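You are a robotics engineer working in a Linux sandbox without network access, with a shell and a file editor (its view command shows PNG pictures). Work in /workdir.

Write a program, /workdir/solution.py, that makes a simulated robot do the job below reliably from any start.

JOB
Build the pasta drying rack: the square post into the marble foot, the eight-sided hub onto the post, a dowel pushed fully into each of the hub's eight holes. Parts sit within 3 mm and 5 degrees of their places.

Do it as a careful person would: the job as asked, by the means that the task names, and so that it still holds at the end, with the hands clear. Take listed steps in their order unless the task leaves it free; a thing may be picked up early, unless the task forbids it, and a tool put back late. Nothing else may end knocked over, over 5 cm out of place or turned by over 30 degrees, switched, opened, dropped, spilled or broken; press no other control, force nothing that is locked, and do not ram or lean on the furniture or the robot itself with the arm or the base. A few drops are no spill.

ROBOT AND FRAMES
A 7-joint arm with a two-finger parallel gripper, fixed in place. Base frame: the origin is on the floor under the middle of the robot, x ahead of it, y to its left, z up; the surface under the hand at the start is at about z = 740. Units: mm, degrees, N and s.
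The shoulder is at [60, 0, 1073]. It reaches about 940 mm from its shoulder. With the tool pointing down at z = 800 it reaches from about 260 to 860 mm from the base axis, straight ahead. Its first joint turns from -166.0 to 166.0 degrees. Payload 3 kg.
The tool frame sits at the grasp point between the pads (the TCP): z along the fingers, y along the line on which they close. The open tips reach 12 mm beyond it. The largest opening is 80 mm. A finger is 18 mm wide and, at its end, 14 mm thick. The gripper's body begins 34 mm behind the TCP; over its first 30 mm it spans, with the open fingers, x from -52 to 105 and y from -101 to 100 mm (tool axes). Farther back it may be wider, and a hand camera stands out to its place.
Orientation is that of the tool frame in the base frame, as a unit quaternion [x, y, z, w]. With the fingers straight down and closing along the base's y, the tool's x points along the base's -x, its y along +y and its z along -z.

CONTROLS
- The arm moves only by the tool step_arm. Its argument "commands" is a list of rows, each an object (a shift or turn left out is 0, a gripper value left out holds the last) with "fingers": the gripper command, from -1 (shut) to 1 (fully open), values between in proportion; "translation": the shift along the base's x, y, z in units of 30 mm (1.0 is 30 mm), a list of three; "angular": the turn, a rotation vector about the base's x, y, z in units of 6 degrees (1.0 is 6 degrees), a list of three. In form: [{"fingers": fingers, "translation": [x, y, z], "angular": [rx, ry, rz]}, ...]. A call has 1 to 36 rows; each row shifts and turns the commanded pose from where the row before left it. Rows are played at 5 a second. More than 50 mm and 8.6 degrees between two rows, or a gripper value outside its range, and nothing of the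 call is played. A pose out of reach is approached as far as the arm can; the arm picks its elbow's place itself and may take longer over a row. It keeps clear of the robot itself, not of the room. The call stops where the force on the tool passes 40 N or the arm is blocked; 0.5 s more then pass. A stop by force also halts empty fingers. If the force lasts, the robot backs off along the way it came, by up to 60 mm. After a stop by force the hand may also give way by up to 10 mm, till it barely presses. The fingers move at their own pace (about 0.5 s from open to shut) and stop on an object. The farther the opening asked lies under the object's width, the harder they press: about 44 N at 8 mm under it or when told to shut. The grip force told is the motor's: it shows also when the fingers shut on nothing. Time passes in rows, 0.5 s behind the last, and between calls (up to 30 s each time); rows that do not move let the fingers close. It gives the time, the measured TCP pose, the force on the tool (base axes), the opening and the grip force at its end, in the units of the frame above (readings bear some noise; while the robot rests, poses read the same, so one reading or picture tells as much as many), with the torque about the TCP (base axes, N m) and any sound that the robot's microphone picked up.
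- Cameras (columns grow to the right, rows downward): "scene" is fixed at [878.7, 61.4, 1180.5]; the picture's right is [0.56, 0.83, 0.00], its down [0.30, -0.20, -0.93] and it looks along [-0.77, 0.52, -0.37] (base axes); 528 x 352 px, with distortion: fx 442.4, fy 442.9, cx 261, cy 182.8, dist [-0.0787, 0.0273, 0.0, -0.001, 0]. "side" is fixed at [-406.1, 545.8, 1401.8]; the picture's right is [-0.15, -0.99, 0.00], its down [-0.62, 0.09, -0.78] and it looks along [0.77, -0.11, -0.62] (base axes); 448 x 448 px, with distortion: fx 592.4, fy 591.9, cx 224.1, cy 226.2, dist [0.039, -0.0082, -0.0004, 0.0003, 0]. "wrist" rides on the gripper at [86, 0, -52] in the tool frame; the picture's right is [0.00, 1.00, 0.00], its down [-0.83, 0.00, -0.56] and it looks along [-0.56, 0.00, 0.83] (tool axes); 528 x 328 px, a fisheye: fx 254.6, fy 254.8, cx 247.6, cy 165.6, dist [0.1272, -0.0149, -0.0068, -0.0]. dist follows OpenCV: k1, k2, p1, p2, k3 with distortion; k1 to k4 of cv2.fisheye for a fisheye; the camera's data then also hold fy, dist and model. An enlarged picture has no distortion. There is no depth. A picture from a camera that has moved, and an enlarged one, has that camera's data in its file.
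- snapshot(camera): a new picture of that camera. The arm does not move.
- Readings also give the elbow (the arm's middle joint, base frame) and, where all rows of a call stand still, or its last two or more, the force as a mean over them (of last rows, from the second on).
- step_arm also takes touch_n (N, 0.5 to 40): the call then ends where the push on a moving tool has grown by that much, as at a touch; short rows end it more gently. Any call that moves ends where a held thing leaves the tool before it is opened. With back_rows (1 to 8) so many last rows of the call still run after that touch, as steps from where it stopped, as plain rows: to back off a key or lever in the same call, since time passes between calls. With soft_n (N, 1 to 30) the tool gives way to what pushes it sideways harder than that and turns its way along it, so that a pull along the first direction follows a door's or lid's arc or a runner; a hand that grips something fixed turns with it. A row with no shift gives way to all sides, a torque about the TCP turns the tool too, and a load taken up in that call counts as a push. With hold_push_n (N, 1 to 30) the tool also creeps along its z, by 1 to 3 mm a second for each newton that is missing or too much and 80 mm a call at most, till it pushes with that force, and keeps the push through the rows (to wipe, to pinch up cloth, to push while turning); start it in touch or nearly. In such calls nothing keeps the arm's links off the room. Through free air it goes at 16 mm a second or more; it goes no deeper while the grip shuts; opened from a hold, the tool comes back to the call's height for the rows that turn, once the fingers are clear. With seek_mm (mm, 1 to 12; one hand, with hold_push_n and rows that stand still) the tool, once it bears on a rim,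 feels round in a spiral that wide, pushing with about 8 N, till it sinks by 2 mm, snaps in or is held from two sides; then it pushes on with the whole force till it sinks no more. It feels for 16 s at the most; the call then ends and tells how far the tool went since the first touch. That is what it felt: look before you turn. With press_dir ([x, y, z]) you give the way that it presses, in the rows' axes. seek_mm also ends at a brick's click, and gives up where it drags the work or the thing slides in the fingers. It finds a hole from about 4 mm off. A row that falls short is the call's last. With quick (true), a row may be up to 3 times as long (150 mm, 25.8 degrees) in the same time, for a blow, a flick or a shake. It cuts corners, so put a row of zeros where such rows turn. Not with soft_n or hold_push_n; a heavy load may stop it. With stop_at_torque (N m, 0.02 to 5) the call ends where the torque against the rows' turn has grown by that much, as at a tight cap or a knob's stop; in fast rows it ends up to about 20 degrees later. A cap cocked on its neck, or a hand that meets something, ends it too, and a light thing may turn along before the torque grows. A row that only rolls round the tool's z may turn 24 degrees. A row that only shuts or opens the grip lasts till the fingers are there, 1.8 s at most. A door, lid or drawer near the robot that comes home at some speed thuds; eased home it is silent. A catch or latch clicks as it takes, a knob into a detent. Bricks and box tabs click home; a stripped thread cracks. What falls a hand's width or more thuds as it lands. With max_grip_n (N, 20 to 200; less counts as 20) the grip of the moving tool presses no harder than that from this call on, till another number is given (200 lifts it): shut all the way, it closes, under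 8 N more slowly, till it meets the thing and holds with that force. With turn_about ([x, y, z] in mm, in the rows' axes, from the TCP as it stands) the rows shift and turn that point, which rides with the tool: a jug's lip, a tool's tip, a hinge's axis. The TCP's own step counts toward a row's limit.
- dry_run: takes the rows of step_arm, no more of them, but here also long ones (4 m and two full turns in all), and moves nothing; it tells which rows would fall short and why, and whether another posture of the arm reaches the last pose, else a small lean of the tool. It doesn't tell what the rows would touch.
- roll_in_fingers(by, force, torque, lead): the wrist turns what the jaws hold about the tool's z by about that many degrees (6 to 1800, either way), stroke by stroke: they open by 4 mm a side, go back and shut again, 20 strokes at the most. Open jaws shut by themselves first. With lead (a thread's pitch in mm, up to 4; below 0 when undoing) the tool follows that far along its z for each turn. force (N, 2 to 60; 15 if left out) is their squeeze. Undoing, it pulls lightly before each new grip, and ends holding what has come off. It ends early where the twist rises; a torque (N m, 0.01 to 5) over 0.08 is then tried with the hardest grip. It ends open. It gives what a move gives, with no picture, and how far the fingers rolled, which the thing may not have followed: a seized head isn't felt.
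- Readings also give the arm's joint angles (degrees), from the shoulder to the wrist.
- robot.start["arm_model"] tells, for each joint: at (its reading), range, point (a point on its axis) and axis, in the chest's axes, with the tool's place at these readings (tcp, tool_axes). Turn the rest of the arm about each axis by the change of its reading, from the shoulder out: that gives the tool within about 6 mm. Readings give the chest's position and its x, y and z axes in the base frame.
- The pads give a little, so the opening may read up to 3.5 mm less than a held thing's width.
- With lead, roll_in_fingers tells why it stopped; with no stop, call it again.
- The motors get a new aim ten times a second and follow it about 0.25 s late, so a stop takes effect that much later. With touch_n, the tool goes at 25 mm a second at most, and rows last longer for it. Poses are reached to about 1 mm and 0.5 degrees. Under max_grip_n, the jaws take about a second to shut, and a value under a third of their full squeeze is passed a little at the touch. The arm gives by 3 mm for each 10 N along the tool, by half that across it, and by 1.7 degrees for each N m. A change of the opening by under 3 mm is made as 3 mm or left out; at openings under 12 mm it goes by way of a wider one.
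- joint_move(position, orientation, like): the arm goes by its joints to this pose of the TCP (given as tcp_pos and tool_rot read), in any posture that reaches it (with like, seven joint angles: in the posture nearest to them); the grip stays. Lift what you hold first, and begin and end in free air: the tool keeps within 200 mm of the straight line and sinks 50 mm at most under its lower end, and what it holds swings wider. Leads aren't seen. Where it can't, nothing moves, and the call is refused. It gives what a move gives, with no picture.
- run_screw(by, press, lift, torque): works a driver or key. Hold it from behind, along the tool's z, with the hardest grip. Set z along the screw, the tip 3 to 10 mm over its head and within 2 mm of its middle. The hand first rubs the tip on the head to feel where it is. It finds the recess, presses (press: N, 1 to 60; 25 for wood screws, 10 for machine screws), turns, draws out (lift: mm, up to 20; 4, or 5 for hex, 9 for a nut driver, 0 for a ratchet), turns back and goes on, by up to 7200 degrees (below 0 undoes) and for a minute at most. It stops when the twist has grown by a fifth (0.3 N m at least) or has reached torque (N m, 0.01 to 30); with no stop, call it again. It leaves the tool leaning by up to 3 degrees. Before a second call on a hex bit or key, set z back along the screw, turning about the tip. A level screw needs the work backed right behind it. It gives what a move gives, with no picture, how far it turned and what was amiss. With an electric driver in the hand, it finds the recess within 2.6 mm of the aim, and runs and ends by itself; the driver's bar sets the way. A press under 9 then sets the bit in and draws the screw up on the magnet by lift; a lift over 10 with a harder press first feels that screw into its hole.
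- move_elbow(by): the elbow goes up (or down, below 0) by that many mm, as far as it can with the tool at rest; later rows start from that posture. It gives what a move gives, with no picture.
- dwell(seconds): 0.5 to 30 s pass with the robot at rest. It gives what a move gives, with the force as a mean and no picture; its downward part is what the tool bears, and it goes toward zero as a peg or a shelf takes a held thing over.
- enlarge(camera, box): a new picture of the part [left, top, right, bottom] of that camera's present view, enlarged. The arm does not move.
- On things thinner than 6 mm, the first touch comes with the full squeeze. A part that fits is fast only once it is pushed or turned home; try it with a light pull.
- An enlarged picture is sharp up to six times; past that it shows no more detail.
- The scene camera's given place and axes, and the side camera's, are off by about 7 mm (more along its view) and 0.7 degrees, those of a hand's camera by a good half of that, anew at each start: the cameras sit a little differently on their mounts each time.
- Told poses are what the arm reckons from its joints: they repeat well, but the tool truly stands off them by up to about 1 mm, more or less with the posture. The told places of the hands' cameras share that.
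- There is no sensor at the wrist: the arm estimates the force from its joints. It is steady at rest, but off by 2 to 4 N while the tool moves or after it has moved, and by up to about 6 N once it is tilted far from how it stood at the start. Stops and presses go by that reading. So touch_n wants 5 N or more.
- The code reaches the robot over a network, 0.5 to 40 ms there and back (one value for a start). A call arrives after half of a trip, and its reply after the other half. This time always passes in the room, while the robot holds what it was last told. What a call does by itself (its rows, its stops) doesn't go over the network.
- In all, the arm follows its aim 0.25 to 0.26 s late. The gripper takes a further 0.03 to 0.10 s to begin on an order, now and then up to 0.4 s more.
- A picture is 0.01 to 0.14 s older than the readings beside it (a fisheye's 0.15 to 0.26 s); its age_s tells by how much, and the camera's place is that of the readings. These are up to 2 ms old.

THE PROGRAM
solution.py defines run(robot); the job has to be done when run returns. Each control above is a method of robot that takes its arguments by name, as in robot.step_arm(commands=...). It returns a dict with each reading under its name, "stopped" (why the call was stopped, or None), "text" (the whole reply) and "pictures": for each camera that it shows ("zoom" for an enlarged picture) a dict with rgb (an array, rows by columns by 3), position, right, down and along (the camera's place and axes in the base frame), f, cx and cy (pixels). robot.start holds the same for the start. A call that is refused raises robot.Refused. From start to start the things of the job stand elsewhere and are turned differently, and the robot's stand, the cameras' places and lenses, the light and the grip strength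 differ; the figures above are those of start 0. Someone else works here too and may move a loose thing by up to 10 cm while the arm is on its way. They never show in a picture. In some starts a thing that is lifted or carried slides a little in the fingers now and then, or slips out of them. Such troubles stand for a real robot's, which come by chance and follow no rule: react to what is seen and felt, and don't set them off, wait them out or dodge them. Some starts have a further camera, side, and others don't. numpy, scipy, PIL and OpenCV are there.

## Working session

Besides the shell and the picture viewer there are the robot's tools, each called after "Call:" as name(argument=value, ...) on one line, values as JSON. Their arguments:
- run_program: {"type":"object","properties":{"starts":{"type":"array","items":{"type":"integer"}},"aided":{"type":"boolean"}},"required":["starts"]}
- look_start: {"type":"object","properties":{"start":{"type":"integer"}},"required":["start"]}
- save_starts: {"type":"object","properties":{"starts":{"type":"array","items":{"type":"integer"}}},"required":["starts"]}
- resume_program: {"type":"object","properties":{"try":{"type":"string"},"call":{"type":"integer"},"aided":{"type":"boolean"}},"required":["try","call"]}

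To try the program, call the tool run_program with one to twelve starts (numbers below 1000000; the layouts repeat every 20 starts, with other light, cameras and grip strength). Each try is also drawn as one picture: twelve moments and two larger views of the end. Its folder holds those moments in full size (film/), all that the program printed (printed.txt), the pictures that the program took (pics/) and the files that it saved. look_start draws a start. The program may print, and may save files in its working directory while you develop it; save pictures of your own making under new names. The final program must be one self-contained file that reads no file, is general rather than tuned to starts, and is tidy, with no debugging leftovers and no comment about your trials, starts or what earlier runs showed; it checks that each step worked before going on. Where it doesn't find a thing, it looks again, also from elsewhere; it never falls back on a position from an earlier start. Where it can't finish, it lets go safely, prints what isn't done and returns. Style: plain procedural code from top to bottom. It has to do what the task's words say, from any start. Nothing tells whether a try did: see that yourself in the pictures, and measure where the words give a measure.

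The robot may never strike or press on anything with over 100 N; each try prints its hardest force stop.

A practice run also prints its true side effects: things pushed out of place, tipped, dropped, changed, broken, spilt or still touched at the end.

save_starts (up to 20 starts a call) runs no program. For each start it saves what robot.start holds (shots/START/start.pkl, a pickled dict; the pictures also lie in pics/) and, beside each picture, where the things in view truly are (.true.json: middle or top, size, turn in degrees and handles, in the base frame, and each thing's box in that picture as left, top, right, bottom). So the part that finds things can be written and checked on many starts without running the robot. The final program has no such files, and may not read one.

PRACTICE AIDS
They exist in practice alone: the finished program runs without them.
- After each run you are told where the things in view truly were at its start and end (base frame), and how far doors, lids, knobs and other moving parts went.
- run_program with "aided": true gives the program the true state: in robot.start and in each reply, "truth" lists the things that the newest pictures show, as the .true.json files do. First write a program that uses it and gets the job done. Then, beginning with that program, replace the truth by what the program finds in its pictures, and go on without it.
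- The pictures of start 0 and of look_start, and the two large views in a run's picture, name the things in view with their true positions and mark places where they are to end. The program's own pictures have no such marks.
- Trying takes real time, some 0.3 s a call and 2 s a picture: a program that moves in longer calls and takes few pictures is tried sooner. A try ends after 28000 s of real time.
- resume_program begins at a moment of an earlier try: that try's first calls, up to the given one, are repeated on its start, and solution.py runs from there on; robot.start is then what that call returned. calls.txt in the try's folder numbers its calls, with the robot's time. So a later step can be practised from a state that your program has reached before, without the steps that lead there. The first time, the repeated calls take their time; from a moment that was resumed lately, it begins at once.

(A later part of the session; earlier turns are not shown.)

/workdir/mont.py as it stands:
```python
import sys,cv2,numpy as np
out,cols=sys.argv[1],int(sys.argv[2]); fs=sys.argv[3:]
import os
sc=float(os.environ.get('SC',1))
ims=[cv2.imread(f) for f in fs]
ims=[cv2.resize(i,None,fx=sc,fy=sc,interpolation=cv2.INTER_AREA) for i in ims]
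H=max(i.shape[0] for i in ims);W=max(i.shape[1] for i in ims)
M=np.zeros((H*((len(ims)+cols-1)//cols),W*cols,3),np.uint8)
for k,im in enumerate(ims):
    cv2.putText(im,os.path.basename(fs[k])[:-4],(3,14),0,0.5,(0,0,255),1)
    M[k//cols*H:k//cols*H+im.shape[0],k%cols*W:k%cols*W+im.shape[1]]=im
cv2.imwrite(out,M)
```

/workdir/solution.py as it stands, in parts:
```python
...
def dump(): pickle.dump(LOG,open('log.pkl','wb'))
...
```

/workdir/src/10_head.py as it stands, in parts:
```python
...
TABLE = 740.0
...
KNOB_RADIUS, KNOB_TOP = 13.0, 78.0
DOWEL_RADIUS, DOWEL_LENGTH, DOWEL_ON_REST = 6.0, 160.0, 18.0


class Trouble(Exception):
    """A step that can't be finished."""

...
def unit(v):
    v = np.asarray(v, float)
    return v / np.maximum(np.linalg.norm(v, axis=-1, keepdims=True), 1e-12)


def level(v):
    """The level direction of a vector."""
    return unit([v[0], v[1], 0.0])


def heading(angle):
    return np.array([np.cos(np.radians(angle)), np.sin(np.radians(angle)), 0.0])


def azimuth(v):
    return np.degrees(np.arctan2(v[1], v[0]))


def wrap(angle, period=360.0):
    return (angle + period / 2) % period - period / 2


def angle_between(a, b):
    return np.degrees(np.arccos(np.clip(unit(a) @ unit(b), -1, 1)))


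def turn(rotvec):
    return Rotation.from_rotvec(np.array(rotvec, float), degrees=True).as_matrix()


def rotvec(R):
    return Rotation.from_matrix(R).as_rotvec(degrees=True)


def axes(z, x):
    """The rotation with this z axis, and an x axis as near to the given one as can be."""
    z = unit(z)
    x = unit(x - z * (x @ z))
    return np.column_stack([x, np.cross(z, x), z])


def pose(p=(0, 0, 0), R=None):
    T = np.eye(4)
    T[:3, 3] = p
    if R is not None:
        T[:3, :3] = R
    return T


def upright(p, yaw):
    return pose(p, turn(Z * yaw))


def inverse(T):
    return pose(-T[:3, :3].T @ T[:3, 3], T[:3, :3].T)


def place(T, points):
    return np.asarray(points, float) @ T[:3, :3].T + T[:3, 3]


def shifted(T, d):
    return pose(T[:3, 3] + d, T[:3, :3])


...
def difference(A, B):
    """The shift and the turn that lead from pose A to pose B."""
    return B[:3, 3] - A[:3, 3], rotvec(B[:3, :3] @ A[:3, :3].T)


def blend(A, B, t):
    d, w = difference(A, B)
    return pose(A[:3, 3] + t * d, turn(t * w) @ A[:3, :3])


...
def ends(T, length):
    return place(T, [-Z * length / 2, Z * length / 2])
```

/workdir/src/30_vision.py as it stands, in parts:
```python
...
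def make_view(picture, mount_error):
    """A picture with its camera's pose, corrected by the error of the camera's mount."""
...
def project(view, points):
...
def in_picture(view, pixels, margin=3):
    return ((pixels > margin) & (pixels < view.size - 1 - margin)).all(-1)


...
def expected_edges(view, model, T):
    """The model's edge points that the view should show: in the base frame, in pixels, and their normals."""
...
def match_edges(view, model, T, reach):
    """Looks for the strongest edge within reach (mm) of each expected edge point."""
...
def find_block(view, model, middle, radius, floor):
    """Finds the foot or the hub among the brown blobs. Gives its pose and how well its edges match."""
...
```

```bash
cd /workdir; cat > src/20_arm.py <<'E'

# ---------------------------------------------------------------- the arm's joints

def chain(arm, joints):
    """The tool's pose at these joint angles, with a point on each joint's axis and that axis."""
    T, points, directions = np.eye(4), [], []
    for point, axis, change in zip(arm.points, arm.axes, np.radians(joints - arm.zero)):
        points.append(T[:3, :3] @ point + T[:3, 3])
        directions.append(T[:3, :3] @ axis)
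        R = cv2.Rodrigues(axis * change)[0]
        T = T @ pose(point - R @ point, R)
    return T @ arm.tool, np.array(points), np.array(directions)


def stretch_left(arm, T):
    """By how much the arm could still be stretched at this pose."""
    to_shoulder = arm.points[0] - place(T, -Z * WRIST_BEHIND)
    along = to_shoulder @ T[:3, 2]
    return ARM_LENGTH - np.hypot(np.linalg.norm(to_shoulder - along * T[:3, 2]) - WRIST_ASIDE, along)


def solve(arm, T, seed):
    """Joint angles near the seed that reach the pose with the elbow up, or None."""
    joints = np.array(seed, float)
    low, high = arm.range[:, 0] + 3, arm.range[:, 1] - 3
    low[3] = max(low[3], 28)
    for count in range(70):
        now, points, directions = chain(arm, joints)
        d, w = difference(now, T)
        if count > 12 and np.linalg.norm(d) < 0.5 and np.linalg.norm(w) < 0.2:
            return joints
        J = np.vstack([np.cross(directions, now[:3, 3] - points).T / 300, directions.T])
        pinv = J.T @ np.linalg.inv(J @ J.T + 1e-3 * np.eye(6))
        step = pinv @ np.r_[np.degrees(d / 300), w]
        if count < 12:
            wish = np.maximum(low + 25 - joints, 0) - np.maximum(joints - high + 25, 0)
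            wish[2] -= 0.5 * joints[2]
            step += (np.eye(7) - pinv @ J) @ wish
        joints = np.clip(joints + step * min(1, 20 / max(abs(step).max(), 1e-9)), low, high)
    return None


def postures(arm, T):
    """Postures that reach the pose, the roomiest first."""
    if stretch_left(arm, T) < 0:
        return []
    side = azimuth(place(T, -Z * WRIST_BEHIND) - arm.points[0])
    found = []
    for wrist in (0, 70, -70):
        seed = np.array([side, 20, 0, 100, wrist, 60 + 0.7 * angle_between(T[:3, 2], -Z), 0.0])
        now = chain(arm, seed)[0]
        aligned = turn(np.degrees(np.cross(now[:3, 2], T[:3, 2]))) @ now[:3, 0]
        roll = azimuth(T[:3, :3].T @ aligned)
        seed[6] = wrap(-roll - arm.range[6].mean()) + arm.range[6].mean()
        joints = solve(arm, T, seed)
        if joints is not None and all(abs(joints - other).max() > 25 for other in found):
            found.append(joints)
        if found and T[2, 2] < -0.7:
            break
    return sorted(found, key=lambda joints: -joint_room(arm, joints))


def joint_room(arm, joints):
    return np.minimum(joints - arm.range[:, 0], arm.range[:, 1] - joints).min()


# ---------------------------------------------------------------- moving

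def connect(robot):
    """All that the program keeps in mind about the robot."""
    start, model = robot.start, robot.start["arm_model"]
    chest = pose(start["chest position"], np.array(start["chest axes"]).T)
    arm = SimpleNamespace(
        robot=robot, zero=np.array(model["at"]), range=np.array(model["range"]),
        points=place(chest, model["point"]), axes=unit(np.array(model["axis"]) @ chest[:3, :3].T),
        tool=chest @ pose(model["tcp"], axes(model["tool_axes"][2], np.array(model["tool_axes"][0]))),
        lens=make_view(start["pictures"]["wrist"], np.eye(4)), mount_error=np.eye(4), table=TABLE)
    note(arm, start)
    arm.aim = arm.tcp
    arm.mount = inverse(arm.tcp) @ arm.lens.told
    return arm


def note(arm, reply):
    arm.tcp = pose(reply["tcp_pos"], Rotation.from_quat(reply["tool_rot"]).as_matrix())
    arm.joints = np.array(reply["joint angles"])
    arm.force = np.array(reply["wrist_force"])
    arm.opening = reply["opening"]
    arm.text = reply["text"]
    return reply["stopped"]


def follow(arm, path, **options):
    """Plays one row for each pose of the path. Gives why it was stopped, or None."""
    for first in range(0, len(path), 36):
        rows = []
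        for T in path[first:first + 36]:
            d, w = difference(arm.aim, T)
            rows.append({"translation": (d / 30).tolist(), "angular": (w / 6).tolist()})
            arm.aim = T
        stopped = note(arm, arm.robot.step_arm(commands=rows, **options))
        if stopped:
            arm.aim = arm.tcp
            return stopped
    return None


def straight(A, B, step=40.0):
    d, w = difference(A, B)
    count = int(max(1, np.ceil(np.linalg.norm(d) / step), np.ceil(np.linalg.norm(w) / min(8.0, step / 2))))
    return [blend(A, B, (i + 1) / count) for i in range(count)]


def glide(arm, T, step=40.0, **options):
    """Moves straight to the pose, by step mm a row, and comes to rest. Gives why it was stopped, or None."""
    return follow(arm, straight(arm.aim, T, step) + [T], **options)


def settle(arm, T, marks, tolerance=0.35):
    """Corrects the aim till the marks (tool frame) stand where they would at pose T."""
    for _ in range(8):
        if np.linalg.norm(place(arm.tcp, marks) - place(T, marks), axis=1).max() < tolerance:
            return
        glide(arm, blend(arm.aim, T @ inverse(arm.tcp) @ arm.aim, 0.7))


def jump(arm, T, joints):
    """Goes by the joints to a pose in free air."""
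    stopped = note(arm, arm.robot.joint_move(
        position=T[:3, 3].tolist(), orientation=Rotation.from_matrix(T[:3, :3]).as_quat().tolist(),
        like=joints.tolist()))
    arm.aim = arm.tcp
    return stopped


def set_fingers(arm, opening, **options):
    rows = [{"fingers": opening / 40 - 1}, {}, {}]
    note(arm, arm.robot.step_arm(commands=rows, **options))


# ---------------------------------------------------------------- the hand camera

def finger_blockers(arm):
    rods = []
    for side in (1, -1):
        pad = side * (arm.opening / 2 + 7)
        for x in (-5, 5):
            rods.append((*place(arm.tcp, [[x, pad, 7], [x, pad, -6]]), 9.0))
            rods.append((*place(arm.tcp, [[x, pad + side * 4, -6], [x, pad + side * 14, -34]]), 10.0))
    return rods


def hand_view(arm, picture):
    view = make_view(picture, arm.mount_error)
    view.blockers = finger_blockers(arm)
    view.tcp = view.told @ inverse(arm.mount)
    return view


def wide_view(arm):
    return hand_view(arm, arm.robot.snapshot(camera="wrist")["pictures"]["wrist"])


def close_view(arm, points, border=8.0):
    """An enlarged picture of these points with a border (mm) round them, or None if they are out of view."""
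    lens = arm.lens
    lens.camera = arm.tcp @ arm.mount @ arm.mount_error
    pixels = project(lens, points)
    pad = border * lens.focal[0] / np.linalg.norm(points - lens.camera[:3, 3], axis=1)[:, None]
    wide = np.linalg.norm((pixels - lens.centre) / lens.focal, axis=1) < 0.95
    if not (wide & in_picture(lens, pixels, 0)).any():
        return None
    low, high = (pixels - pad)[wide].min(0), (pixels + pad)[wide].max(0)
    middle, half = (low + high) / 2, np.maximum((high - low) / 2, 20)
    box = np.r_[np.maximum(middle - half, 0), np.minimum(middle + half, lens.size)]
    picture = arm.robot.enlarge(camera="wrist", box=[int(round(b)) for b in box])["pictures"]["zoom"]
    return hand_view(arm, picture)


def looking_at(arm, spot, R, distance, raised=0.0):
    """The pose with rotation R at which the camera has the spot before it, raised by so many degrees."""
    ray = R @ arm.mount[:3, :3] @ turn(X * raised) @ Z
    return pose(spot - ray * distance - R @ arm.mount[:3, 3], R)


def hanging(camera_side, tilt=0.0, roll=0.0):
    """The hand pointing down with its camera on the given side; tilt turns the fingers away from the camera."""
    return axes(-Z, heading(camera_side)) @ turn(-Y * tilt) @ turn(X * roll)

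E
cat > src/40_calib.py <<'E'

# ---------------------------------------------------------------- the camera's mount

def outline(T, model, eye):
    return place(T, model(place(inverse(T), eye))[0])


def ring_of(T, radius, heights):
    return place(T, [heading(a) * radius + Z * z for a in range(0, 360, 45) for z in heights])


def solve_mount(views, foot):
    """The mount's error and the foot's pose that best explain all views, and each view's misfit (mm)."""
    error = inverse(views[0].told) @ views[0].camera
    count = len(views)
    x = np.r_[error[:3, 3], rotvec(error[:3, :3]), foot[:3, 3], azimuth(foot[:3, 0]), np.zeros(3 * count)]
    matches = [match_edges(v, foot_edges, v.foot, 0.5) for v in views]
    local = [place(inverse(v.foot), m.points[m.found]) for v, m in zip(views, matches)]

    def misses(x):
        parts = [x[:3] / [4, 4, 8], x[3:6] / 0.6, [(x[8] - TABLE) / 3], x[10:] / 0.25]
        for k, (m, points) in enumerate(zip(matches, local)):
            m.view.camera = m.view.told @ pose(x[:3], turn(x[3:6]))
            pixels = project(m.view, place(upright(x[6:9] + x[10 + 3 * k:13 + 3 * k], x[9]), points))
            miss = ((pixels - m.pixels[m.found]) * m.normals[m.found]).sum(1)
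            parts.append(np.arcsinh(miss))
        return np.concatenate(parts)

    x = least_squares(misses, x, max_nfev=40).x
    misses(x)
    return pose(x[:3], turn(x[3:6])), upright(x[6:9], x[9]), np.linalg.norm(x[10:].reshape(-1, 3), axis=1)

E
cat > src/11_arm_sizes.py <<'E'
E
python3 - <<'E'
s=open('/workdir/src/10_head.py').read()
s=s.replace('''DOWEL_RADIUS, DOWEL_LENGTH, DOWEL_ON_REST = 6.0, 160.0, 18.0
''','''DOWEL_RADIUS, DOWEL_LENGTH, DOWEL_ON_REST = 6.0, 160.0, 18.0

# The arm: from shoulder to wrist when stretched, and where the wrist lies from the TCP.
ARM_LENGTH, WRIST_BEHIND, WRIST_ASIDE = 719.4, 207.2, 88.0
''')
open('/workdir/src/10_head.py','w').write(s)
E
rm src/11_arm_sizes.py
cat > dbg.py <<'E'

import pickle
np.set_printoptions(precision=2,suppress=True,linewidth=200)
NPIC=[0]
def draw(view,items,name):
    im=view.rgb.astype(np.uint8)[...,::-1].copy()
    for model,T in items:
        for u in expected_edges(view,model,T)[1]: cv2.circle(im,tuple(np.round(u*8).astype(int)),8,(0,255,0),-1,cv2.LINE_AA,3)
    NPIC[0]+=1;cv2.imwrite('d%03d_%s.png'%(NPIC[0],name),im)
def show(T): return '%s %s'%(T[:3,3],rotvec(T[:3,:3]))
def tell(arm,tag,st=None): print(tag,arm.text.split('\n')[0],'tcp',arm.tcp[:3,3],'err',*difference(arm.aim,arm.tcp),'F',arm.force,'op',arm.opening,'q',arm.joints.round(),st or '')
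def scene_zoom(arm,P,rad,cam='scene'):
    v=make_view(arm.robot.start['pictures'][cam],np.eye(4));u=project(v,P);h=rad*v.focal[0]/np.linalg.norm(P-v.camera[:3,3])
    try: return make_view(arm.robot.enlarge(camera=cam,box=[int(max(0,u[0]-h)),int(max(0,u[1]-h)),int(min(v.size[0],u[0]+h)),int(min(v.size[1],u[1]+h))])['pictures']['zoom'],np.eye(4))
    except Exception as e: print('zoom refused',e)
E
cat > exp1.py <<'E'
def run(robot):
    arm=connect(robot)
    foot=upright([235,615,740],-129.5)
    inward=azimuth(arm.points[0]-foot[:3,3])
    views=[]
    for side,tilt,roll,dist,raised in ((0,0,0,190,0),(-70,0,0,150,-10),(-70,-20,20,150,10),(0,25,0,150,0),(60,0,-20,150,10),(120,0,0,170,-10),(180,-15,0,150,0)):
        T=looking_at(arm,place(foot,Z*50),hanging(inward+side,tilt,roll),dist,raised)
        q=postures(arm,T);print(side,T[:3,3],stretch_left(arm,T),q)
        if not q: continue
        tell(arm,'look',glide(arm,T))
        v=close_view(arm,ring_of(foot,30,(30,55)),22)
        v.foot,quality=find_block(v,foot_edges,foot[:3,3],80,740)
        v.foot,quality=fit([v],foot_edges,v.foot,5,1,(1,.6,.4));print(show(v.foot),quality)
        views.append(v)
    arm.mount_error,foot,mis=solve_mount(views,foot);print('mount',show(arm.mount_error),'foot',show(foot),mis)
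    pickle.dump((views,arm.mount_error,foot),open('cal.pkl','wb'))
    post=pose([430,652,752],axes(heading(131),Z))
    T=looking_at(arm,post[:3,3],hanging(221,0),300);tell(arm,'p',glide(arm,shifted(arm.aim,Z*80)));q=postures(arm,T)[0];print(q);tell(arm,'jump',jump(arm,T,q));print(show(T));tell(arm,'g',glide(arm,T))
    v=close_view(arm,ends(post,240),30)
    post,quality=fit([v],post_edges,post,(.5,4,4),(2,.2,.5),(4,3,2,1,.6));print('post',show(post),azimuth(post[:3,2]),quality);draw(v,[(post_edges,post)],'post')
    ax=post[:3,2];out=np.cross(ax,Z)
    R=turn(-ax*18)@turn(out*20)@axes(-Z,-ax);print(R[:,2]@out)
    G=pose(post[:3,3]+ax*20,R);G=G@pose(-Z*11)
    q=postures(arm,G@pose(-Z*70));print(q)
    set_fingers(arm,44)
    tell(arm,'jump',jump(arm,G@pose(-Z*70),q[0]))
    tell(arm,'pre',glide(arm,G@pose(-Z*70)))
    draw(wide_view(arm),[(post_edges,post)],'pre')
    tell(arm,'down',glide(arm,G,10,touch_n=10))
    set_fingers(arm,0);tell(arm,'grip');print(arm.text)
    held=inverse(arm.tcp)@post
    def inhand(tag):
        nonlocal held
        P=arm.tcp@held
        v=close_view(arm,place(P,np.linspace([0,0,-120],[0,0,120],25)),22)
        P2,quality=fit([v],post_edges,P,(3,3,3),(2,2,15),(3,2,1,.5,.3));print(tag,'change',show(inverse(P)@P2),quality,arm.opening);draw(v,[(post_edges,P2)],tag)
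        held=inverse(v.tcp)@P2
    inhand('gripped')
    tell(arm,'lift',glide(arm,G@pose(-Z*60),15));inhand('lifted')
    scene_zoom(arm,arm.tcp[:3,3],60,'side')
    robot.dwell(seconds=10);inhand('later')
    tell(arm,'up',glide(arm,shifted(arm.aim,-out*200+Z*230)));inhand('up')
    wide_view(arm)
    pickle.dump((arm.mount_error,foot,held,arm.aim),open('state.pkl','wb'))
E
cat > mk.sh <<'E'
#!/bin/bash
cat src/[1-8]*.py dbg.py "$@" > solution.py; python3 -m py_compile solution.py
E
chmod +x mk.sh; ./mk.sh exp1.py
```

```text
(no output)
```

Call:
run_program(starts=[0], aided=true)

```text
start 0: the program ran to its end; ended at 50 s after 33 calls; force stops 0; side effects: pasta post is still touched; picture: runs/006_start0/film.png
truly, at the start (base frame, mm): marble foot middle [235.0, 616.0, 767.0], turned -130.0 degrees; square post middle [430.0, 653.0, 752.0], turned -49.0 degrees; eight-sided hub middle [97.0, 537.0, 779.0], turned 43.0 degrees; dowel middle [259.0, 375.0, 758.0], turned 38.0 degrees; dowel middle [286.0, 395.0, 758.0], turned 38.0 degrees; dowel middle [313.0, 416.0, 758.0], turned 38.0 degrees; dowel middle [340.0, 437.0, 758.0], turned 38.0 degrees; dowel middle [367.0, 458.0, 758.0], turned 38.0 degrees; dowel middle [394.0, 479.0, 758.0], turned 38.0 degrees; dowel middle [421.0, 499.0, 758.0], turned 38.0 degrees; dowel middle [448.0, 520.0, 758.0], turned 38.0 degrees; dowel rest middle [354.0, 448.0, 749.0], turned -52.0 degrees; whey pan middle [474.0, 290.0, 751.0], turned 45.0 degrees
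truly, at the end (base frame, mm): marble foot middle [235.0, 616.0, 767.0], turned -130.0 degrees; square post middle [275.0, 497.0, 1035.0], turned 40.0 degrees; eight-sided hub middle [97.0, 537.0, 779.0], turned 43.0 degrees; dowel middle [259.0, 375.0, 758.0], turned 38.0 degrees; dowel middle [286.0, 395.0, 758.0], turned 38.0 degrees; dowel middle [313.0, 416.0, 758.0], turned 38.0 degrees; dowel middle [340.0, 437.0, 758.0], turned 38.0 degrees; dowel middle [367.0, 458.0, 758.0], turned 38.0 degrees; dowel middle [394.0, 479.0, 758.0], turned 38.0 degrees; dowel middle [421.0, 499.0, 758.0], turned 38.0 degrees; dowel middle [448.0, 520.0, 758.0], turned 38.0 degrees; dowel rest middle [354.0, 448.0, 749.0], turned -52.0 degrees; brown mailer right inner wall middle [61.0, 695.0, 741.0], turned to 0.0 degrees (shut 90.0, open 0.0); whey pan middle [474.0, 290.0, 751.0], turned 45.0 degrees; brown mailer right wall top middle [38.0, 717.0, 741.0], turned to 0.0 degrees (shut 90.0, open 0.0); spice box middle [208.0, 824.0, 749.0], turned -45.0 degrees
truly, parts that move: brown mailer right inner wall turns from 90 (shut) to 0 (open) degrees: 0 at the start, 0 to 0 on the way, 0 at the end; brown mailer right wall top turns from 90 (shut) to 0 (open) degrees: 0 at the start, 0 to 0 on the way, 0 at the end; brown mailer right outer wall turns from 90 (shut) to 0 (open) degrees: -0 at the start, -0 to -0 on the way, -0 at the end; brown mailer right back ear turns from 90 (shut) to 0 (open) degrees: 0 at the start, 0 to 0 on the way, 0 at the end
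[ 0.    0.   50.47] [0.15 0.49 0.69 0.64 0.72 0.45 0.09]
p t: 19.1 tcp [229.9 595.1 939.9] err [0.54 0.43 0.92] [ 0.1  -0.03 -0.18] F [ 0.2 -1.  -0.9] op 80.0 q [  18.   30.   58.  120.  -44.   35. -150.] 
[62.71 28.8  -0.   96.58  0.01 54.63 21.74]
jump t: 23.9 tcp [368.4 598.3 947.7] err [0. 0. 0.] [0. 0. 0.] F [ 0.1 -1.2 -0.7] op 80.0 q [60. 29.  3. 96. -2. 55. 23.] 
[368.28 598.22 948.11] [  63.04 -168.6    -0.  ]
g t: 24.8 tcp [368.4 597.9 949. ] err [ 0.12 -0.32  0.89] [ 0.36  0.01 -0.14] F [ 0.9 -1.3 -0.6] op 80.0 q [60. 28.  3. 97. -2. 54. 23.] 
post [428.91 651.18 752.14] [-38.98 -83.74 -39.19] 129.9449705942227 0.825
0.29043237370317565
[array([  55.32,   43.16,    6.63,  100.26,   32.9 ,   15.95, -103.98])]
jump t: 29.9 tcp [415.7 630.1 824.3] err [0. 0. 0.] [0. 0. 0.] F [ 0.6 -0.4  0.3] op 44.1 q [  54.   43.    8.  101.   31.   15. -103.] 
pre t: 30.8 tcp [415.7 630.1 824.3] err [-0.11 -0.08 -0.24] [-0.01 -0.29  0.04] F [1.  0.5 0. ] op 44.1 q [  54.   43.    8.  101.   31.   15. -103.] 
down t: 34.4 tcp [415.8 660.3 764.6] err [0. 0. 0.] [0. 0. 0.] F [ 0.  -1.  -0.3] op 44.1 q [  56.   54.    8.   90.   29.   14. -101.] stopped in row 8: the force on the tool changed by as much as was asked; the commanded pose now lies on the row's line, as far along as the tool got
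grip t: 35.7 tcp [416.1 660.4 766.1] err [0.3 0.1 1.5] [-0.01  0.02 -0.1 ] F [1.3 0.4 2. ] op 23.6 q [  56.   54.    8.   90.   29.   14. -101.] 
t: 35.7
tcp_pos: [416.1, 660.4, 766.1]
tool_rot: [0.893, -0.387, -0.088, -0.213]
wrist_force: [1.3, 0.4, 2.0]
mean force: [0.79, -0.19, 1.56]
torque: [-0.05, 0.12, 0.17]
opening: 23.6
grip_force: 43.5
joint angles: [55.9, 54.3, 7.6, 90.2, 28.7, 14.1, -100.6]
elbow: [220.9, 258.0, 1191.0]
joints allow a turn about the tool's z of: [240.0, -160.0]
chest position: [-0.2, -0.4, 1073.0]
chest axes: [[1.0, 0.0, 0.0], [0.0, 1.0, 0.0001], [0.0, -0.0001, 1.0]]
gripped change [ 1.25  0.97 -0.47] [-0.15 -0.75 -5.83] 0.34444444444444444 23.6
lift t: 37.3 tcp [416.2 634.9 815. ] err [ 0.35  0.24 -0.6 ] [-0.08 -0.12 -0.02] F [ 0.6 -0.3 -2.9] op 23.6 q [  54.   45.    9.   99.   29.   15. -101.] 
lifted change [ 0.19 -1.07 -0.19] [-0.48 -0.1   4.22] 0.4318181818181818 23.6
later change [ 0.63 -1.61  0.13] [-0.6  -0.31  5.57] 0.42857142857142855 23.6
up t: 50.2 tcp [ 262.   505.8 1045.1] err [-0.51 -0.45 -0.5 ] [-0.08 -0.12 -0.02] F [ 0.4  0.  -2.7] op 23.6 q [ 58.  -7.  10. 139.  26.  25. -86.] 
up change [-0.43  0.56 -0.17] [0.5  0.32 3.59] 0.25 23.6
```

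```bash
cd /workdir; r=runs/006_start0; grep -v -E "^(look|t:|tcp|tool|wrist|mean|torq|open|grip_|joint|elbow|chest)" $r/printed.txt | head -18 | cut -c1-200; ls $r $r/pics | grep -v json | tr '\n' ' '; SC=0.8 python3 mont.py tmp/a.png 3 $r/d00[1-4]*.png $r/d006*.png $(ls $r/pics/*zoom.png | tail -3 | head -1)
```

```text
0 [229.45 595.8  895.16] 186.83774819399866 [array([ 74.1 ,  24.96,  -0.  , 111.67,   0.01,  43.37,   0.01])]
[231.87 608.07 746.77] [-0.35  0.01 50.2 ] 1.0
-70 [217.3  613.85 845.55] 173.0249969027028 [array([ 75.59,  32.2 ,  -0.  , 108.31,   0.01,  39.49,  71.51])]
[229.48 615.38 746.31] [-0.36  0.06 50.43] 0.9207920792079208
-70 [283.84 647.77 856.21] 20.310181424028542 [array([68.35, 59.98,  0.1 , 54.05,  8.07, 92.82, 59.25])]
[229.83 618.1  747.89] [-0.32  0.15 50.37] 1.0
0 [227.15 587.93 856.4 ] 270.2937147660785 [array([ 74.11,  25.55,  -0.01, 130.08,  -0.02,  -0.62,   0.04])]
[231.66 607.39 742.36] [-0.11 -0.1  50.04] 0.9019607843137255
60 [238.09 653.28 869.8 ] 63.725359186278865 [array([ 72.11,  47.  ,   0.14,  75.44,   9.49,  75.54, -65.69])]
[240.58 610.84 747.72] [-0.23 -0.51 50.42] 0.96875
120 [265.75 622.64 859.88] 151.28917773694832 [array([  71.68,   33.84,   -0.  ,  102.82,    0.01,   43.35, -122.4 ])]
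[241.74 614.17 746.27] [ 0.03 -0.04 50.36] 0.9801980198019802
180 [229.36 594.67 858.98] 237.99024629321428 [array([  74.07,   25.62,    0.  ,  123.28,    0.03,   16.11, -180.03])]
[238.24 618.64 748.04] [ 0.03 -0.14 50.3 ] 0.9887640449438202
mount [-2.51  1.51  8.89] [-0.15  0.31 -0.02] foot [235.08 614.6  740.36] [ 0.    0.   50.47] [0.15 0.49 0.69 0.64 0.72 0.45 0.09]
p t: 19.1 tcp [229.9 595.1 939.9] err [0.54 0.43 0.92] [ 0.1  -0.03 -0.18] F [ 0.2 -1.  -0.9] op 80.0 q [  18.   30.   58.  120.  -44.   35. -150.] 
[62.71 28.8  -0.   96.58  0.01 54.63 21.74]
jump t: 23.9 tcp [368.4 598.3 947.7] err [0. 0. 0.] [0. 0. 0.] F [ 0.1 -1.2 -0.7] op 80.0 q [60. 29.  3. 96. -2. 55. 23.] 
runs/006_start0: cal.pkl calls.txt d001_post.png d002_pre.png d003_gripped.png d004_lifted.png d005_later.png d006_up.png film film.png pics printed.txt solution.py state.pkl  runs/006_start0/pics: 000_scene.png 000_side.png 000_wrist.png 002_zoom.png 005_zoom.png 007_zoom.png 009_zoom.png 012_zoom.png 014_zoom.png 016_zoom.png 022_zoom.png 027_wrist.png 031_zoom.png 033_zoom.png 034_zoom.png 037_zoom.png 039_zoom.png 040_wrist.png 
```

View /workdir/tmp/a.png

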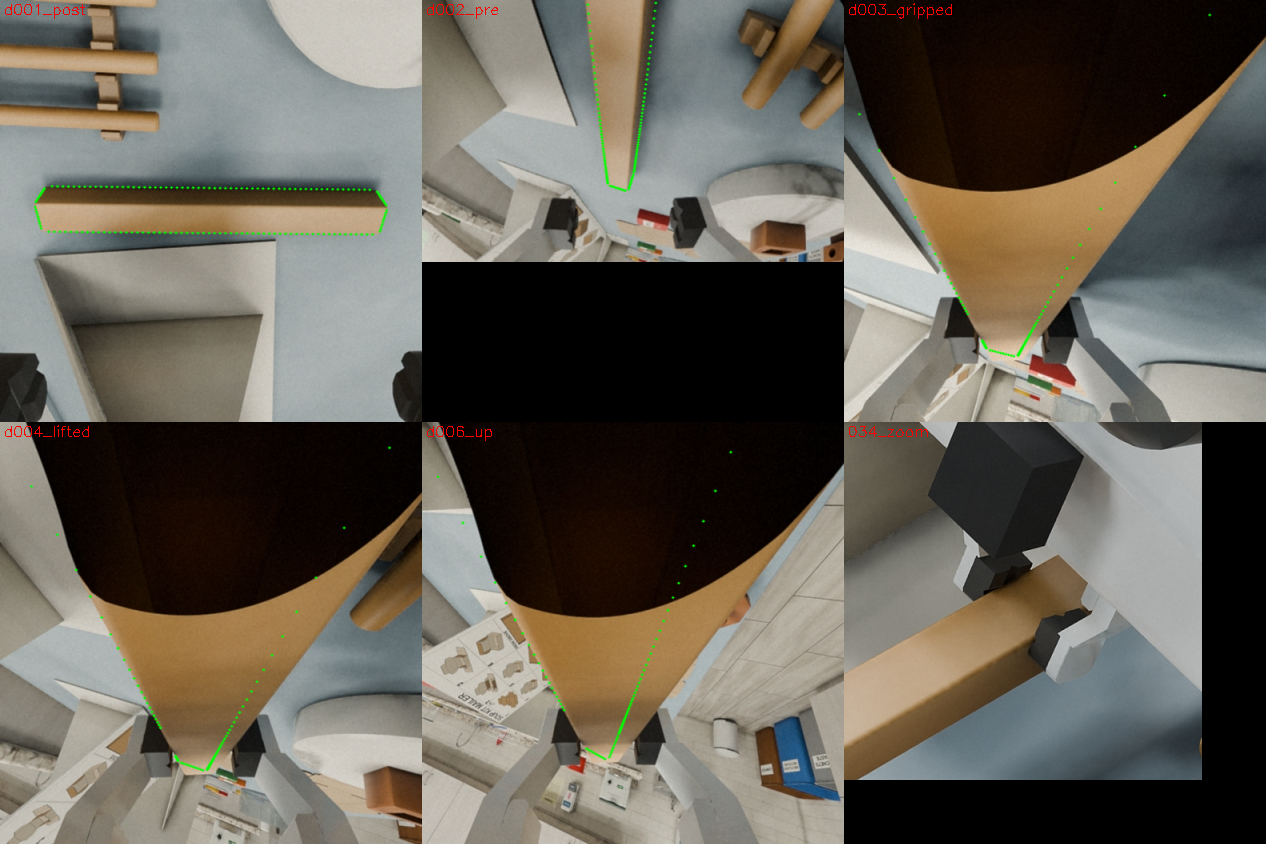

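```bash
cd /workdir; cat >> dbg.py <<'E'
def save(arm,name,**kw):
    d={k:v for k,v in vars(arm).items() if k!='robot'};pickle.dump((d,kw),open(name+'.pkl','wb'))
def load(robot,path):
    d,kw=pickle.load(open('/workdir/runs/'+path+'.pkl','rb'));arm=SimpleNamespace(robot=robot,**d);note(arm,robot.step_arm(commands=[{}]));return arm,SimpleNamespace(**kw)
E
cat > exp2.py <<'E'
def run(robot):
    print(list(robot.start))
    st=pickle.load(open('/workdir/shots/0/start.pkl','rb'))
    arm=connect(SimpleNamespace(start=st));arm.robot=robot
    arm.mount_error,foot,held,arm.aim=pickle.load(open('/workdir/runs/006_start0/state.pkl','rb'))
    note(arm,robot.step_arm(commands=[{}]))
    a=held[:3,2].copy();a[1]=0;p=held[:3,3]*[1,0,1]
    held=pose(p,axes(a,Y))
    def inhand(tag):
        nonlocal held
        P=arm.tcp@held
        v=close_view(arm,place(P,np.linspace([0,0,0],[0,0,120],25)),16)
        P2,quality=fit([v],post_edges,P,(.5,4,4),(2,.5,1),(4,3,2,1,.5,.3),pivot=(0,0,20));held=inverse(v.tcp)@P2
        print(tag,'held',held[:3,3],held[:3,2],held[:3,0],'tip',place(held,Z*120),quality,arm.opening);draw(v,[(post_edges,P2)],tag)
    inhand('a')
    best=[]
    for k in range(4):
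        P=pose(place(foot,Z*(55+120+30)),axes(-Z,heading(azimuth(foot[:3,0])+90*k)))
        T=P@inverse(held)
        for q in postures(arm,T): print(k,T[:3,2],q,joint_room(arm,q),chain(arm,q)[1][4]);best.append((joint_room(arm,q)+50*(T[:3,2]@level(foot[:3,3])),P,q))
    _,P,q=max(best,key=lambda b:b[0])
    tell(arm,'jump',jump(arm,shifted(P,Z*60)@inverse(held),q))
    inhand('b')
    tell(arm,'g',glide(arm,shifted(P,-Z*20)@inverse(held),15))
    inhand('c')
    settle(arm,shifted(P,-Z*25)@inverse(held),place(held,[Z*120]));tell(arm,'settled')
    wide_view(arm);close_view(arm,ring_of(foot,30,(30,55)),10)
    scene_zoom(arm,place(foot,Z*55),40);scene_zoom(arm,place(foot,Z*55),40,'side')
    save(arm,'s',foot=foot,held=held,P=P)
    for k in range(10):
        s=glide(arm,shifted(arm.aim,-Z*5),3,touch_n=8);tell(arm,'down',s);print('tip',place(inverse(foot)@arm.tcp@held,Z*120))
        if s: break
    scene_zoom(arm,place(foot,Z*55),40);scene_zoom(arm,place(foot,Z*55),40,'side')
E
./mk.sh exp2.py
```

```text
(no output)
```

Call:
resume_program(try="runs/006_start0", call=33, aided=true)

```text
start 0: the program crashed; ended at 66 s after 16 calls; force stops 0; side effects: pasta post is still touched; picture: runs/007_start0/film.png
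truly, at the start (base frame, mm): marble foot middle [235.0, 616.0, 767.0], turned -130.0 degrees; square post middle [430.0, 653.0, 752.0], turned -49.0 degrees; eight-sided hub middle [97.0, 537.0, 779.0], turned 43.0 degrees; dowel middle [259.0, 375.0, 758.0], turned 38.0 degrees; dowel middle [286.0, 395.0, 758.0], turned 38.0 degrees; dowel middle [313.0, 416.0, 758.0], turned 38.0 degrees; dowel middle [340.0, 437.0, 758.0], turned 38.0 degrees; dowel middle [367.0, 458.0, 758.0], turned 38.0 degrees; dowel middle [394.0, 479.0, 758.0], turned 38.0 degrees; dowel middle [421.0, 499.0, 758.0], turned 38.0 degrees; dowel middle [448.0, 520.0, 758.0], turned 38.0 degrees; dowel rest middle [354.0, 448.0, 749.0], turned -52.0 degrees; whey pan middle [474.0, 290.0, 751.0], turned 45.0 degrees
truly, at the end (base frame, mm): marble foot middle [235.0, 616.0, 767.0], turned -130.0 degrees; square post middle [234.0, 616.0, 920.0], turned 142.0 degrees; eight-sided hub middle [97.0, 537.0, 779.0], turned 43.0 degrees; dowel middle [259.0, 375.0, 758.0], turned 38.0 degrees; dowel middle [286.0, 395.0, 758.0], turned 38.0 degrees; dowel middle [313.0, 416.0, 758.0], turned 38.0 degrees; dowel middle [340.0, 437.0, 758.0], turned 38.0 degrees; dowel middle [367.0, 458.0, 758.0], turned 38.0 degrees; dowel middle [394.0, 479.0, 758.0], turned 38.0 degrees; dowel middle [421.0, 499.0, 758.0], turned 38.0 degrees; dowel middle [448.0, 520.0, 758.0], turned 38.0 degrees; dowel rest middle [354.0, 448.0, 749.0], turned -52.0 degrees; brown mailer right inner wall middle [61.0, 695.0, 741.0], turned to 0.0 degrees (shut 90.0, open 0.0); spice box middle [208.0, 824.0, 749.0], turned -45.0 degrees; brown mailer right wall top middle [38.0, 717.0, 741.0], turned to 0.0 degrees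 (shut 90.0, open 0.0); brown mailer right back ear middle [72.0, 806.0, 741.0], turned to 0.0 degrees (shut 90.0, open 0.0)
truly, parts that move: brown mailer right inner wall turns from 90 (shut) to 0 (open) degrees: 0 at the start, 0 to 0 on the way, 0 at the end; brown mailer right wall top turns from 90 (shut) to 0 (open) degrees: 0 at the start, 0 to 0 on the way, 0 at the end; brown mailer right outer wall turns from 90 (shut) to 0 (open) degrees: -0 at the start, -0 to -0 on the way, -0 at the end; brown mailer right back ear turns from 90 (shut) to 0 (open) degrees: 0 at the start, 0 to 0 on the way, 0 at the end
['stopped', 'text', 't', 'tcp_pos', 'tool_rot', 'wrist_force', 'torque', 'opening', 'grip_force', 'joint angles', 'elbow', 'chest position', 'chest axes', 'taken', 'truth', 'pictures', 'arm_model']
a held [20.85 -0.86  5.14] [-0.93 -0.01  0.38] [-0.01  1.    0.01] tip [-90.15  -2.24  50.7 ] 0.5492957746478874 23.6
0 [-0.71  0.59 -0.38] [ 57.86  28.71   1.02 111.88  81.35  67.21  42.14] 62.122277068898455 [ 335.38  454.36 1066.31]
2 [ 0.71 -0.59 -0.38] [ 90.46  55.74  -0.29  63.93 -48.32 109.23 -45.5 ] 43.26223629515093 [  56.05  681.76 1064.41]
3 [ 0.59  0.71 -0.38] [  80.33   18.36   -2.03  126.54 -135.72   38.45  -25.88] 28.280090807352764 [ 153.23  456.34 1080.33]
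jump t: 56.6 tcp [245.7 607.1 987.7] err [0. 0. 0.] [0. 0. 0.] F [-0.5 -3.7 -2.5] op 23.6 q [ 56.  22.   3. 113.  78.  68.  48.] 
b held [20.96 -0.56  4.  ] [-0.94 -0.    0.33] [-0.  1.  0.] tip [-92.22  -0.98  43.88] 0.8372093023255814 23.6
g t: 58.6 tcp [243.5 608.7 906.8] err [-0.26  0.46 -0.13] [ 0.22 -0.24 -0.  ] F [ 0.1 -2.3 -2.6] op 23.6 q [ 54.  32.   4. 111.  83.  68.  39.] 
c held [18.75 -0.43  4.97] [-0.94  0.    0.34] [ 0.    1.   -0.01] tip [-94.1    0.16  45.76] 0.8732394366197183 23.6
settled t: 66.0 tcp [243.6 608.  905. ] err [-0.31  0.06  0.35] [ 0.09 -0.3  -0.26] F [-1.  -2.9 -2.8] op 23.6 q [ 55.  32.   4. 111.  82.  68.  40.] 
Traceback (most recent call last):
  File "solution.py", line 711, in run
    scene_zoom(arm,place(foot,Z*55),40);scene_zoom(arm,place(foot,Z*55),40,'side')
    ~~~~~~~~~~^^^^^^^^^^^^^^^^^^^^^^^^^
  File "solution.py", line 677, in scene_zoom
    v=make_view(arm.robot.start['pictures'][cam],np.eye(4));u=project(v,P);h=rad*v.focal[0]/np.linalg.norm(P-v.camera[:3,3])
                ~~~~~~~~~~~~~~~~~~~~~~~~~~~^^^^^
KeyError: 'scene'
```

```bash
cd /workdir; r=runs/007_start0; cat $r/calls.txt | tail -5; SC=0.8 python3 mont.py tmp/a.png 3 $r/d00*.png $(ls $r/pics/*.png | tail -2)
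```

```text
45 64.2 s step_arm
46 65.1 s step_arm
47 66.0 s step_arm
48 66.0 s snapshot
49 66.1 s enlarge
```

View /workdir/tmp/a.png

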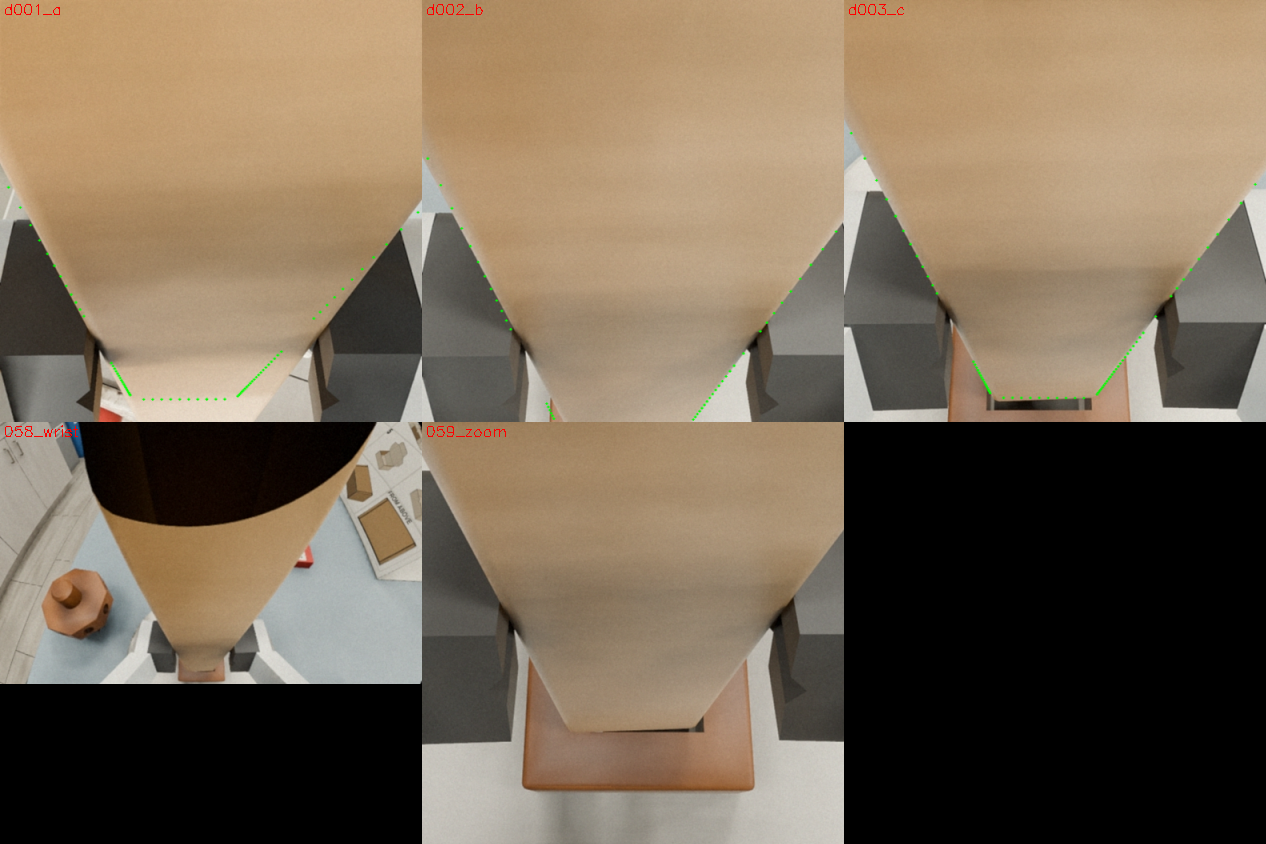

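```bash
cd /workdir; sed -i "s#v=make_view(arm.robot.start\['pictures'\]\[cam\],np.eye(4))#v=make_view(arm.robot.start['pictures'][cam] if cam in arm.robot.start['pictures'] else arm.robot.snapshot(camera=cam)['pictures'][cam],np.eye(4))#" dbg.py; cat > exp3.py <<'E'
def run(robot):
    st=pickle.load(open('/workdir/shots/0/start.pkl','rb'))
    arm=connect(SimpleNamespace(start=st));arm.robot=robot
    arm.mount_error,foot,held,arm.aim=pickle.load(open('/workdir/runs/006_start0/state.pkl','rb'))
    note(arm,robot.step_arm(commands=[{}]));arm.aim=arm.tcp
    s=glide(arm,shifted(arm.aim,-Z*12),2,touch_n=8);tell(arm,'down',s)
    scene_zoom(arm,place(foot,Z*55),30,'side')
    r=robot.step_arm(commands=[{}]*5,hold_push_n=15,seek_mm=5,press_dir=[0,0,-1]);note(arm,r);print(r['text'])
    scene_zoom(arm,place(foot,Z*55),30,'side');wide_view(arm)
    arm.aim=arm.tcp
    r=robot.step_arm(commands=[{}]*15,hold_push_n=20,press_dir=[0,0,-1]);note(arm,r);print(r['text'])
    scene_zoom(arm,place(foot,Z*55),30,'side')
E
./mk.sh exp3.py
```

```text
(no output)
```

Call:
resume_program(try="runs/007_start0", call=49, aided=true)

```text
start 0: the program ran to its end; ended at 78 s after 11 calls; force stops 0; side effects: pasta post is still touched; picture: runs/008_start0/film.png
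truly, at the start (base frame, mm): marble foot middle [235.0, 616.0, 767.0], turned -130.0 degrees; square post middle [430.0, 653.0, 752.0], turned -49.0 degrees; eight-sided hub middle [97.0, 537.0, 779.0], turned 43.0 degrees; dowel middle [259.0, 375.0, 758.0], turned 38.0 degrees; dowel middle [286.0, 395.0, 758.0], turned 38.0 degrees; dowel middle [313.0, 416.0, 758.0], turned 38.0 degrees; dowel middle [340.0, 437.0, 758.0], turned 38.0 degrees; dowel middle [367.0, 458.0, 758.0], turned 38.0 degrees; dowel middle [394.0, 479.0, 758.0], turned 38.0 degrees; dowel middle [421.0, 499.0, 758.0], turned 38.0 degrees; dowel middle [448.0, 520.0, 758.0], turned 38.0 degrees; dowel rest middle [354.0, 448.0, 749.0], turned -52.0 degrees; whey pan middle [474.0, 290.0, 751.0], turned 45.0 degrees
truly, at the end (base frame, mm): marble foot middle [235.0, 616.0, 767.0], turned -130.0 degrees; square post middle [236.0, 616.0, 870.0], turned 140.0 degrees; eight-sided hub middle [97.0, 537.0, 779.0], turned 43.0 degrees; dowel middle [259.0, 375.0, 758.0], turned 38.0 degrees; dowel middle [286.0, 395.0, 758.0], turned 38.0 degrees; dowel middle [313.0, 416.0, 758.0], turned 38.0 degrees; dowel middle [340.0, 437.0, 758.0], turned 38.0 degrees; dowel middle [367.0, 458.0, 758.0], turned 38.0 degrees; dowel middle [394.0, 479.0, 758.0], turned 38.0 degrees; dowel middle [421.0, 499.0, 758.0], turned 38.0 degrees; dowel middle [448.0, 520.0, 758.0], turned 38.0 degrees; dowel rest middle [354.0, 448.0, 749.0], turned -52.0 degrees; brown mailer right inner wall middle [61.0, 695.0, 741.0], turned to 0.0 degrees (shut 90.0, open 0.0); spice box middle [208.0, 824.0, 749.0], turned -45.0 degrees; brown mailer right wall top middle [38.0, 717.0, 741.0], turned to 0.0 degrees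 (shut 90.0, open 0.0); brown mailer right outer wall middle [15.0, 740.0, 741.0], turned to -0.0 degrees (shut 90.0, open 0.0)
truly, parts that move: brown mailer right inner wall turns from 90 (shut) to 0 (open) degrees: 0 at the start, 0 to 0 on the way, 0 at the end; brown mailer right wall top turns from 90 (shut) to 0 (open) degrees: 0 at the start, 0 to 0 on the way, 0 at the end; brown mailer right back ear turns from 90 (shut) to 0 (open) degrees: 0 at the start, 0 to 0 on the way, 0 at the end; brown mailer right outer wall turns from 90 (shut) to 0 (open) degrees: -0 at the start, -0 to -0 on the way, -0 at the end
down t: 68.6 tcp [244.3 608.7 897.8] err [0. 0. 0.] [0. 0. 0.] F [ 0.2 -2.4  0.4] op 23.6 q [ 54.  33.   4. 110.  82.  68.  40.] stopped in row 6: the force on the tool changed by as much as was asked; the commanded pose now lies on the row's line, as far along as the tool got
t: 74.1
tcp_pos: [246.6, 606.7, 882.6]
tool_rot: [0.279, 0.768, 0.194, -0.543]
wrist_force: [-2.0, -3.3, -1.6]
mean force: [-0.99, -2.94, 5.48]
torque: [-0.07, -0.03, -0.27]
opening: 23.6
grip_force: 44.2
joint angles: [53.5, 35.1, 5.2, 109.9, 82.4, 67.4, 38.0]
elbow: [202.1, 205.1, 1284.1]
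joints allow a turn about the tool's z of: [80.0, -240.0]
the tool went since the first touch: [2.5, -1.7, -15.3]
chest position: [-0.2, -0.2, 1073.0]
chest axes: [[1.0, 0.0, 0.0], [0.0, 1.0, -0.0001], [0.0, 0.0001, 1.0]]
stopped in row 5: it sank and bears again, or is held from two sides; the commanded pose is now the measured one
t: 77.7
tcp_pos: [245.2, 607.8, 854.7]
tool_rot: [0.277, 0.769, 0.194, -0.543]
wrist_force: [-5.0, -1.6, 4.1]
mean force: [-3.53, -3.82, 9.5]
torque: [0.26, 0.1, -0.11]
opening: 23.6
grip_force: 43.4
joint angles: [53.3, 38.9, 5.6, 108.2, 82.9, 66.9, 35.7]
elbow: [210.0, 214.8, 1268.0]
joints allow a turn about the tool's z of: [80.0, -240.0]
chest position: [-0.3, -0.4, 1073.0]
chest axes: [[1.0, 0.0, 0.0001], [0.0, 1.0, 0.0001], [-0.0001, -0.0001, 1.0]]
```

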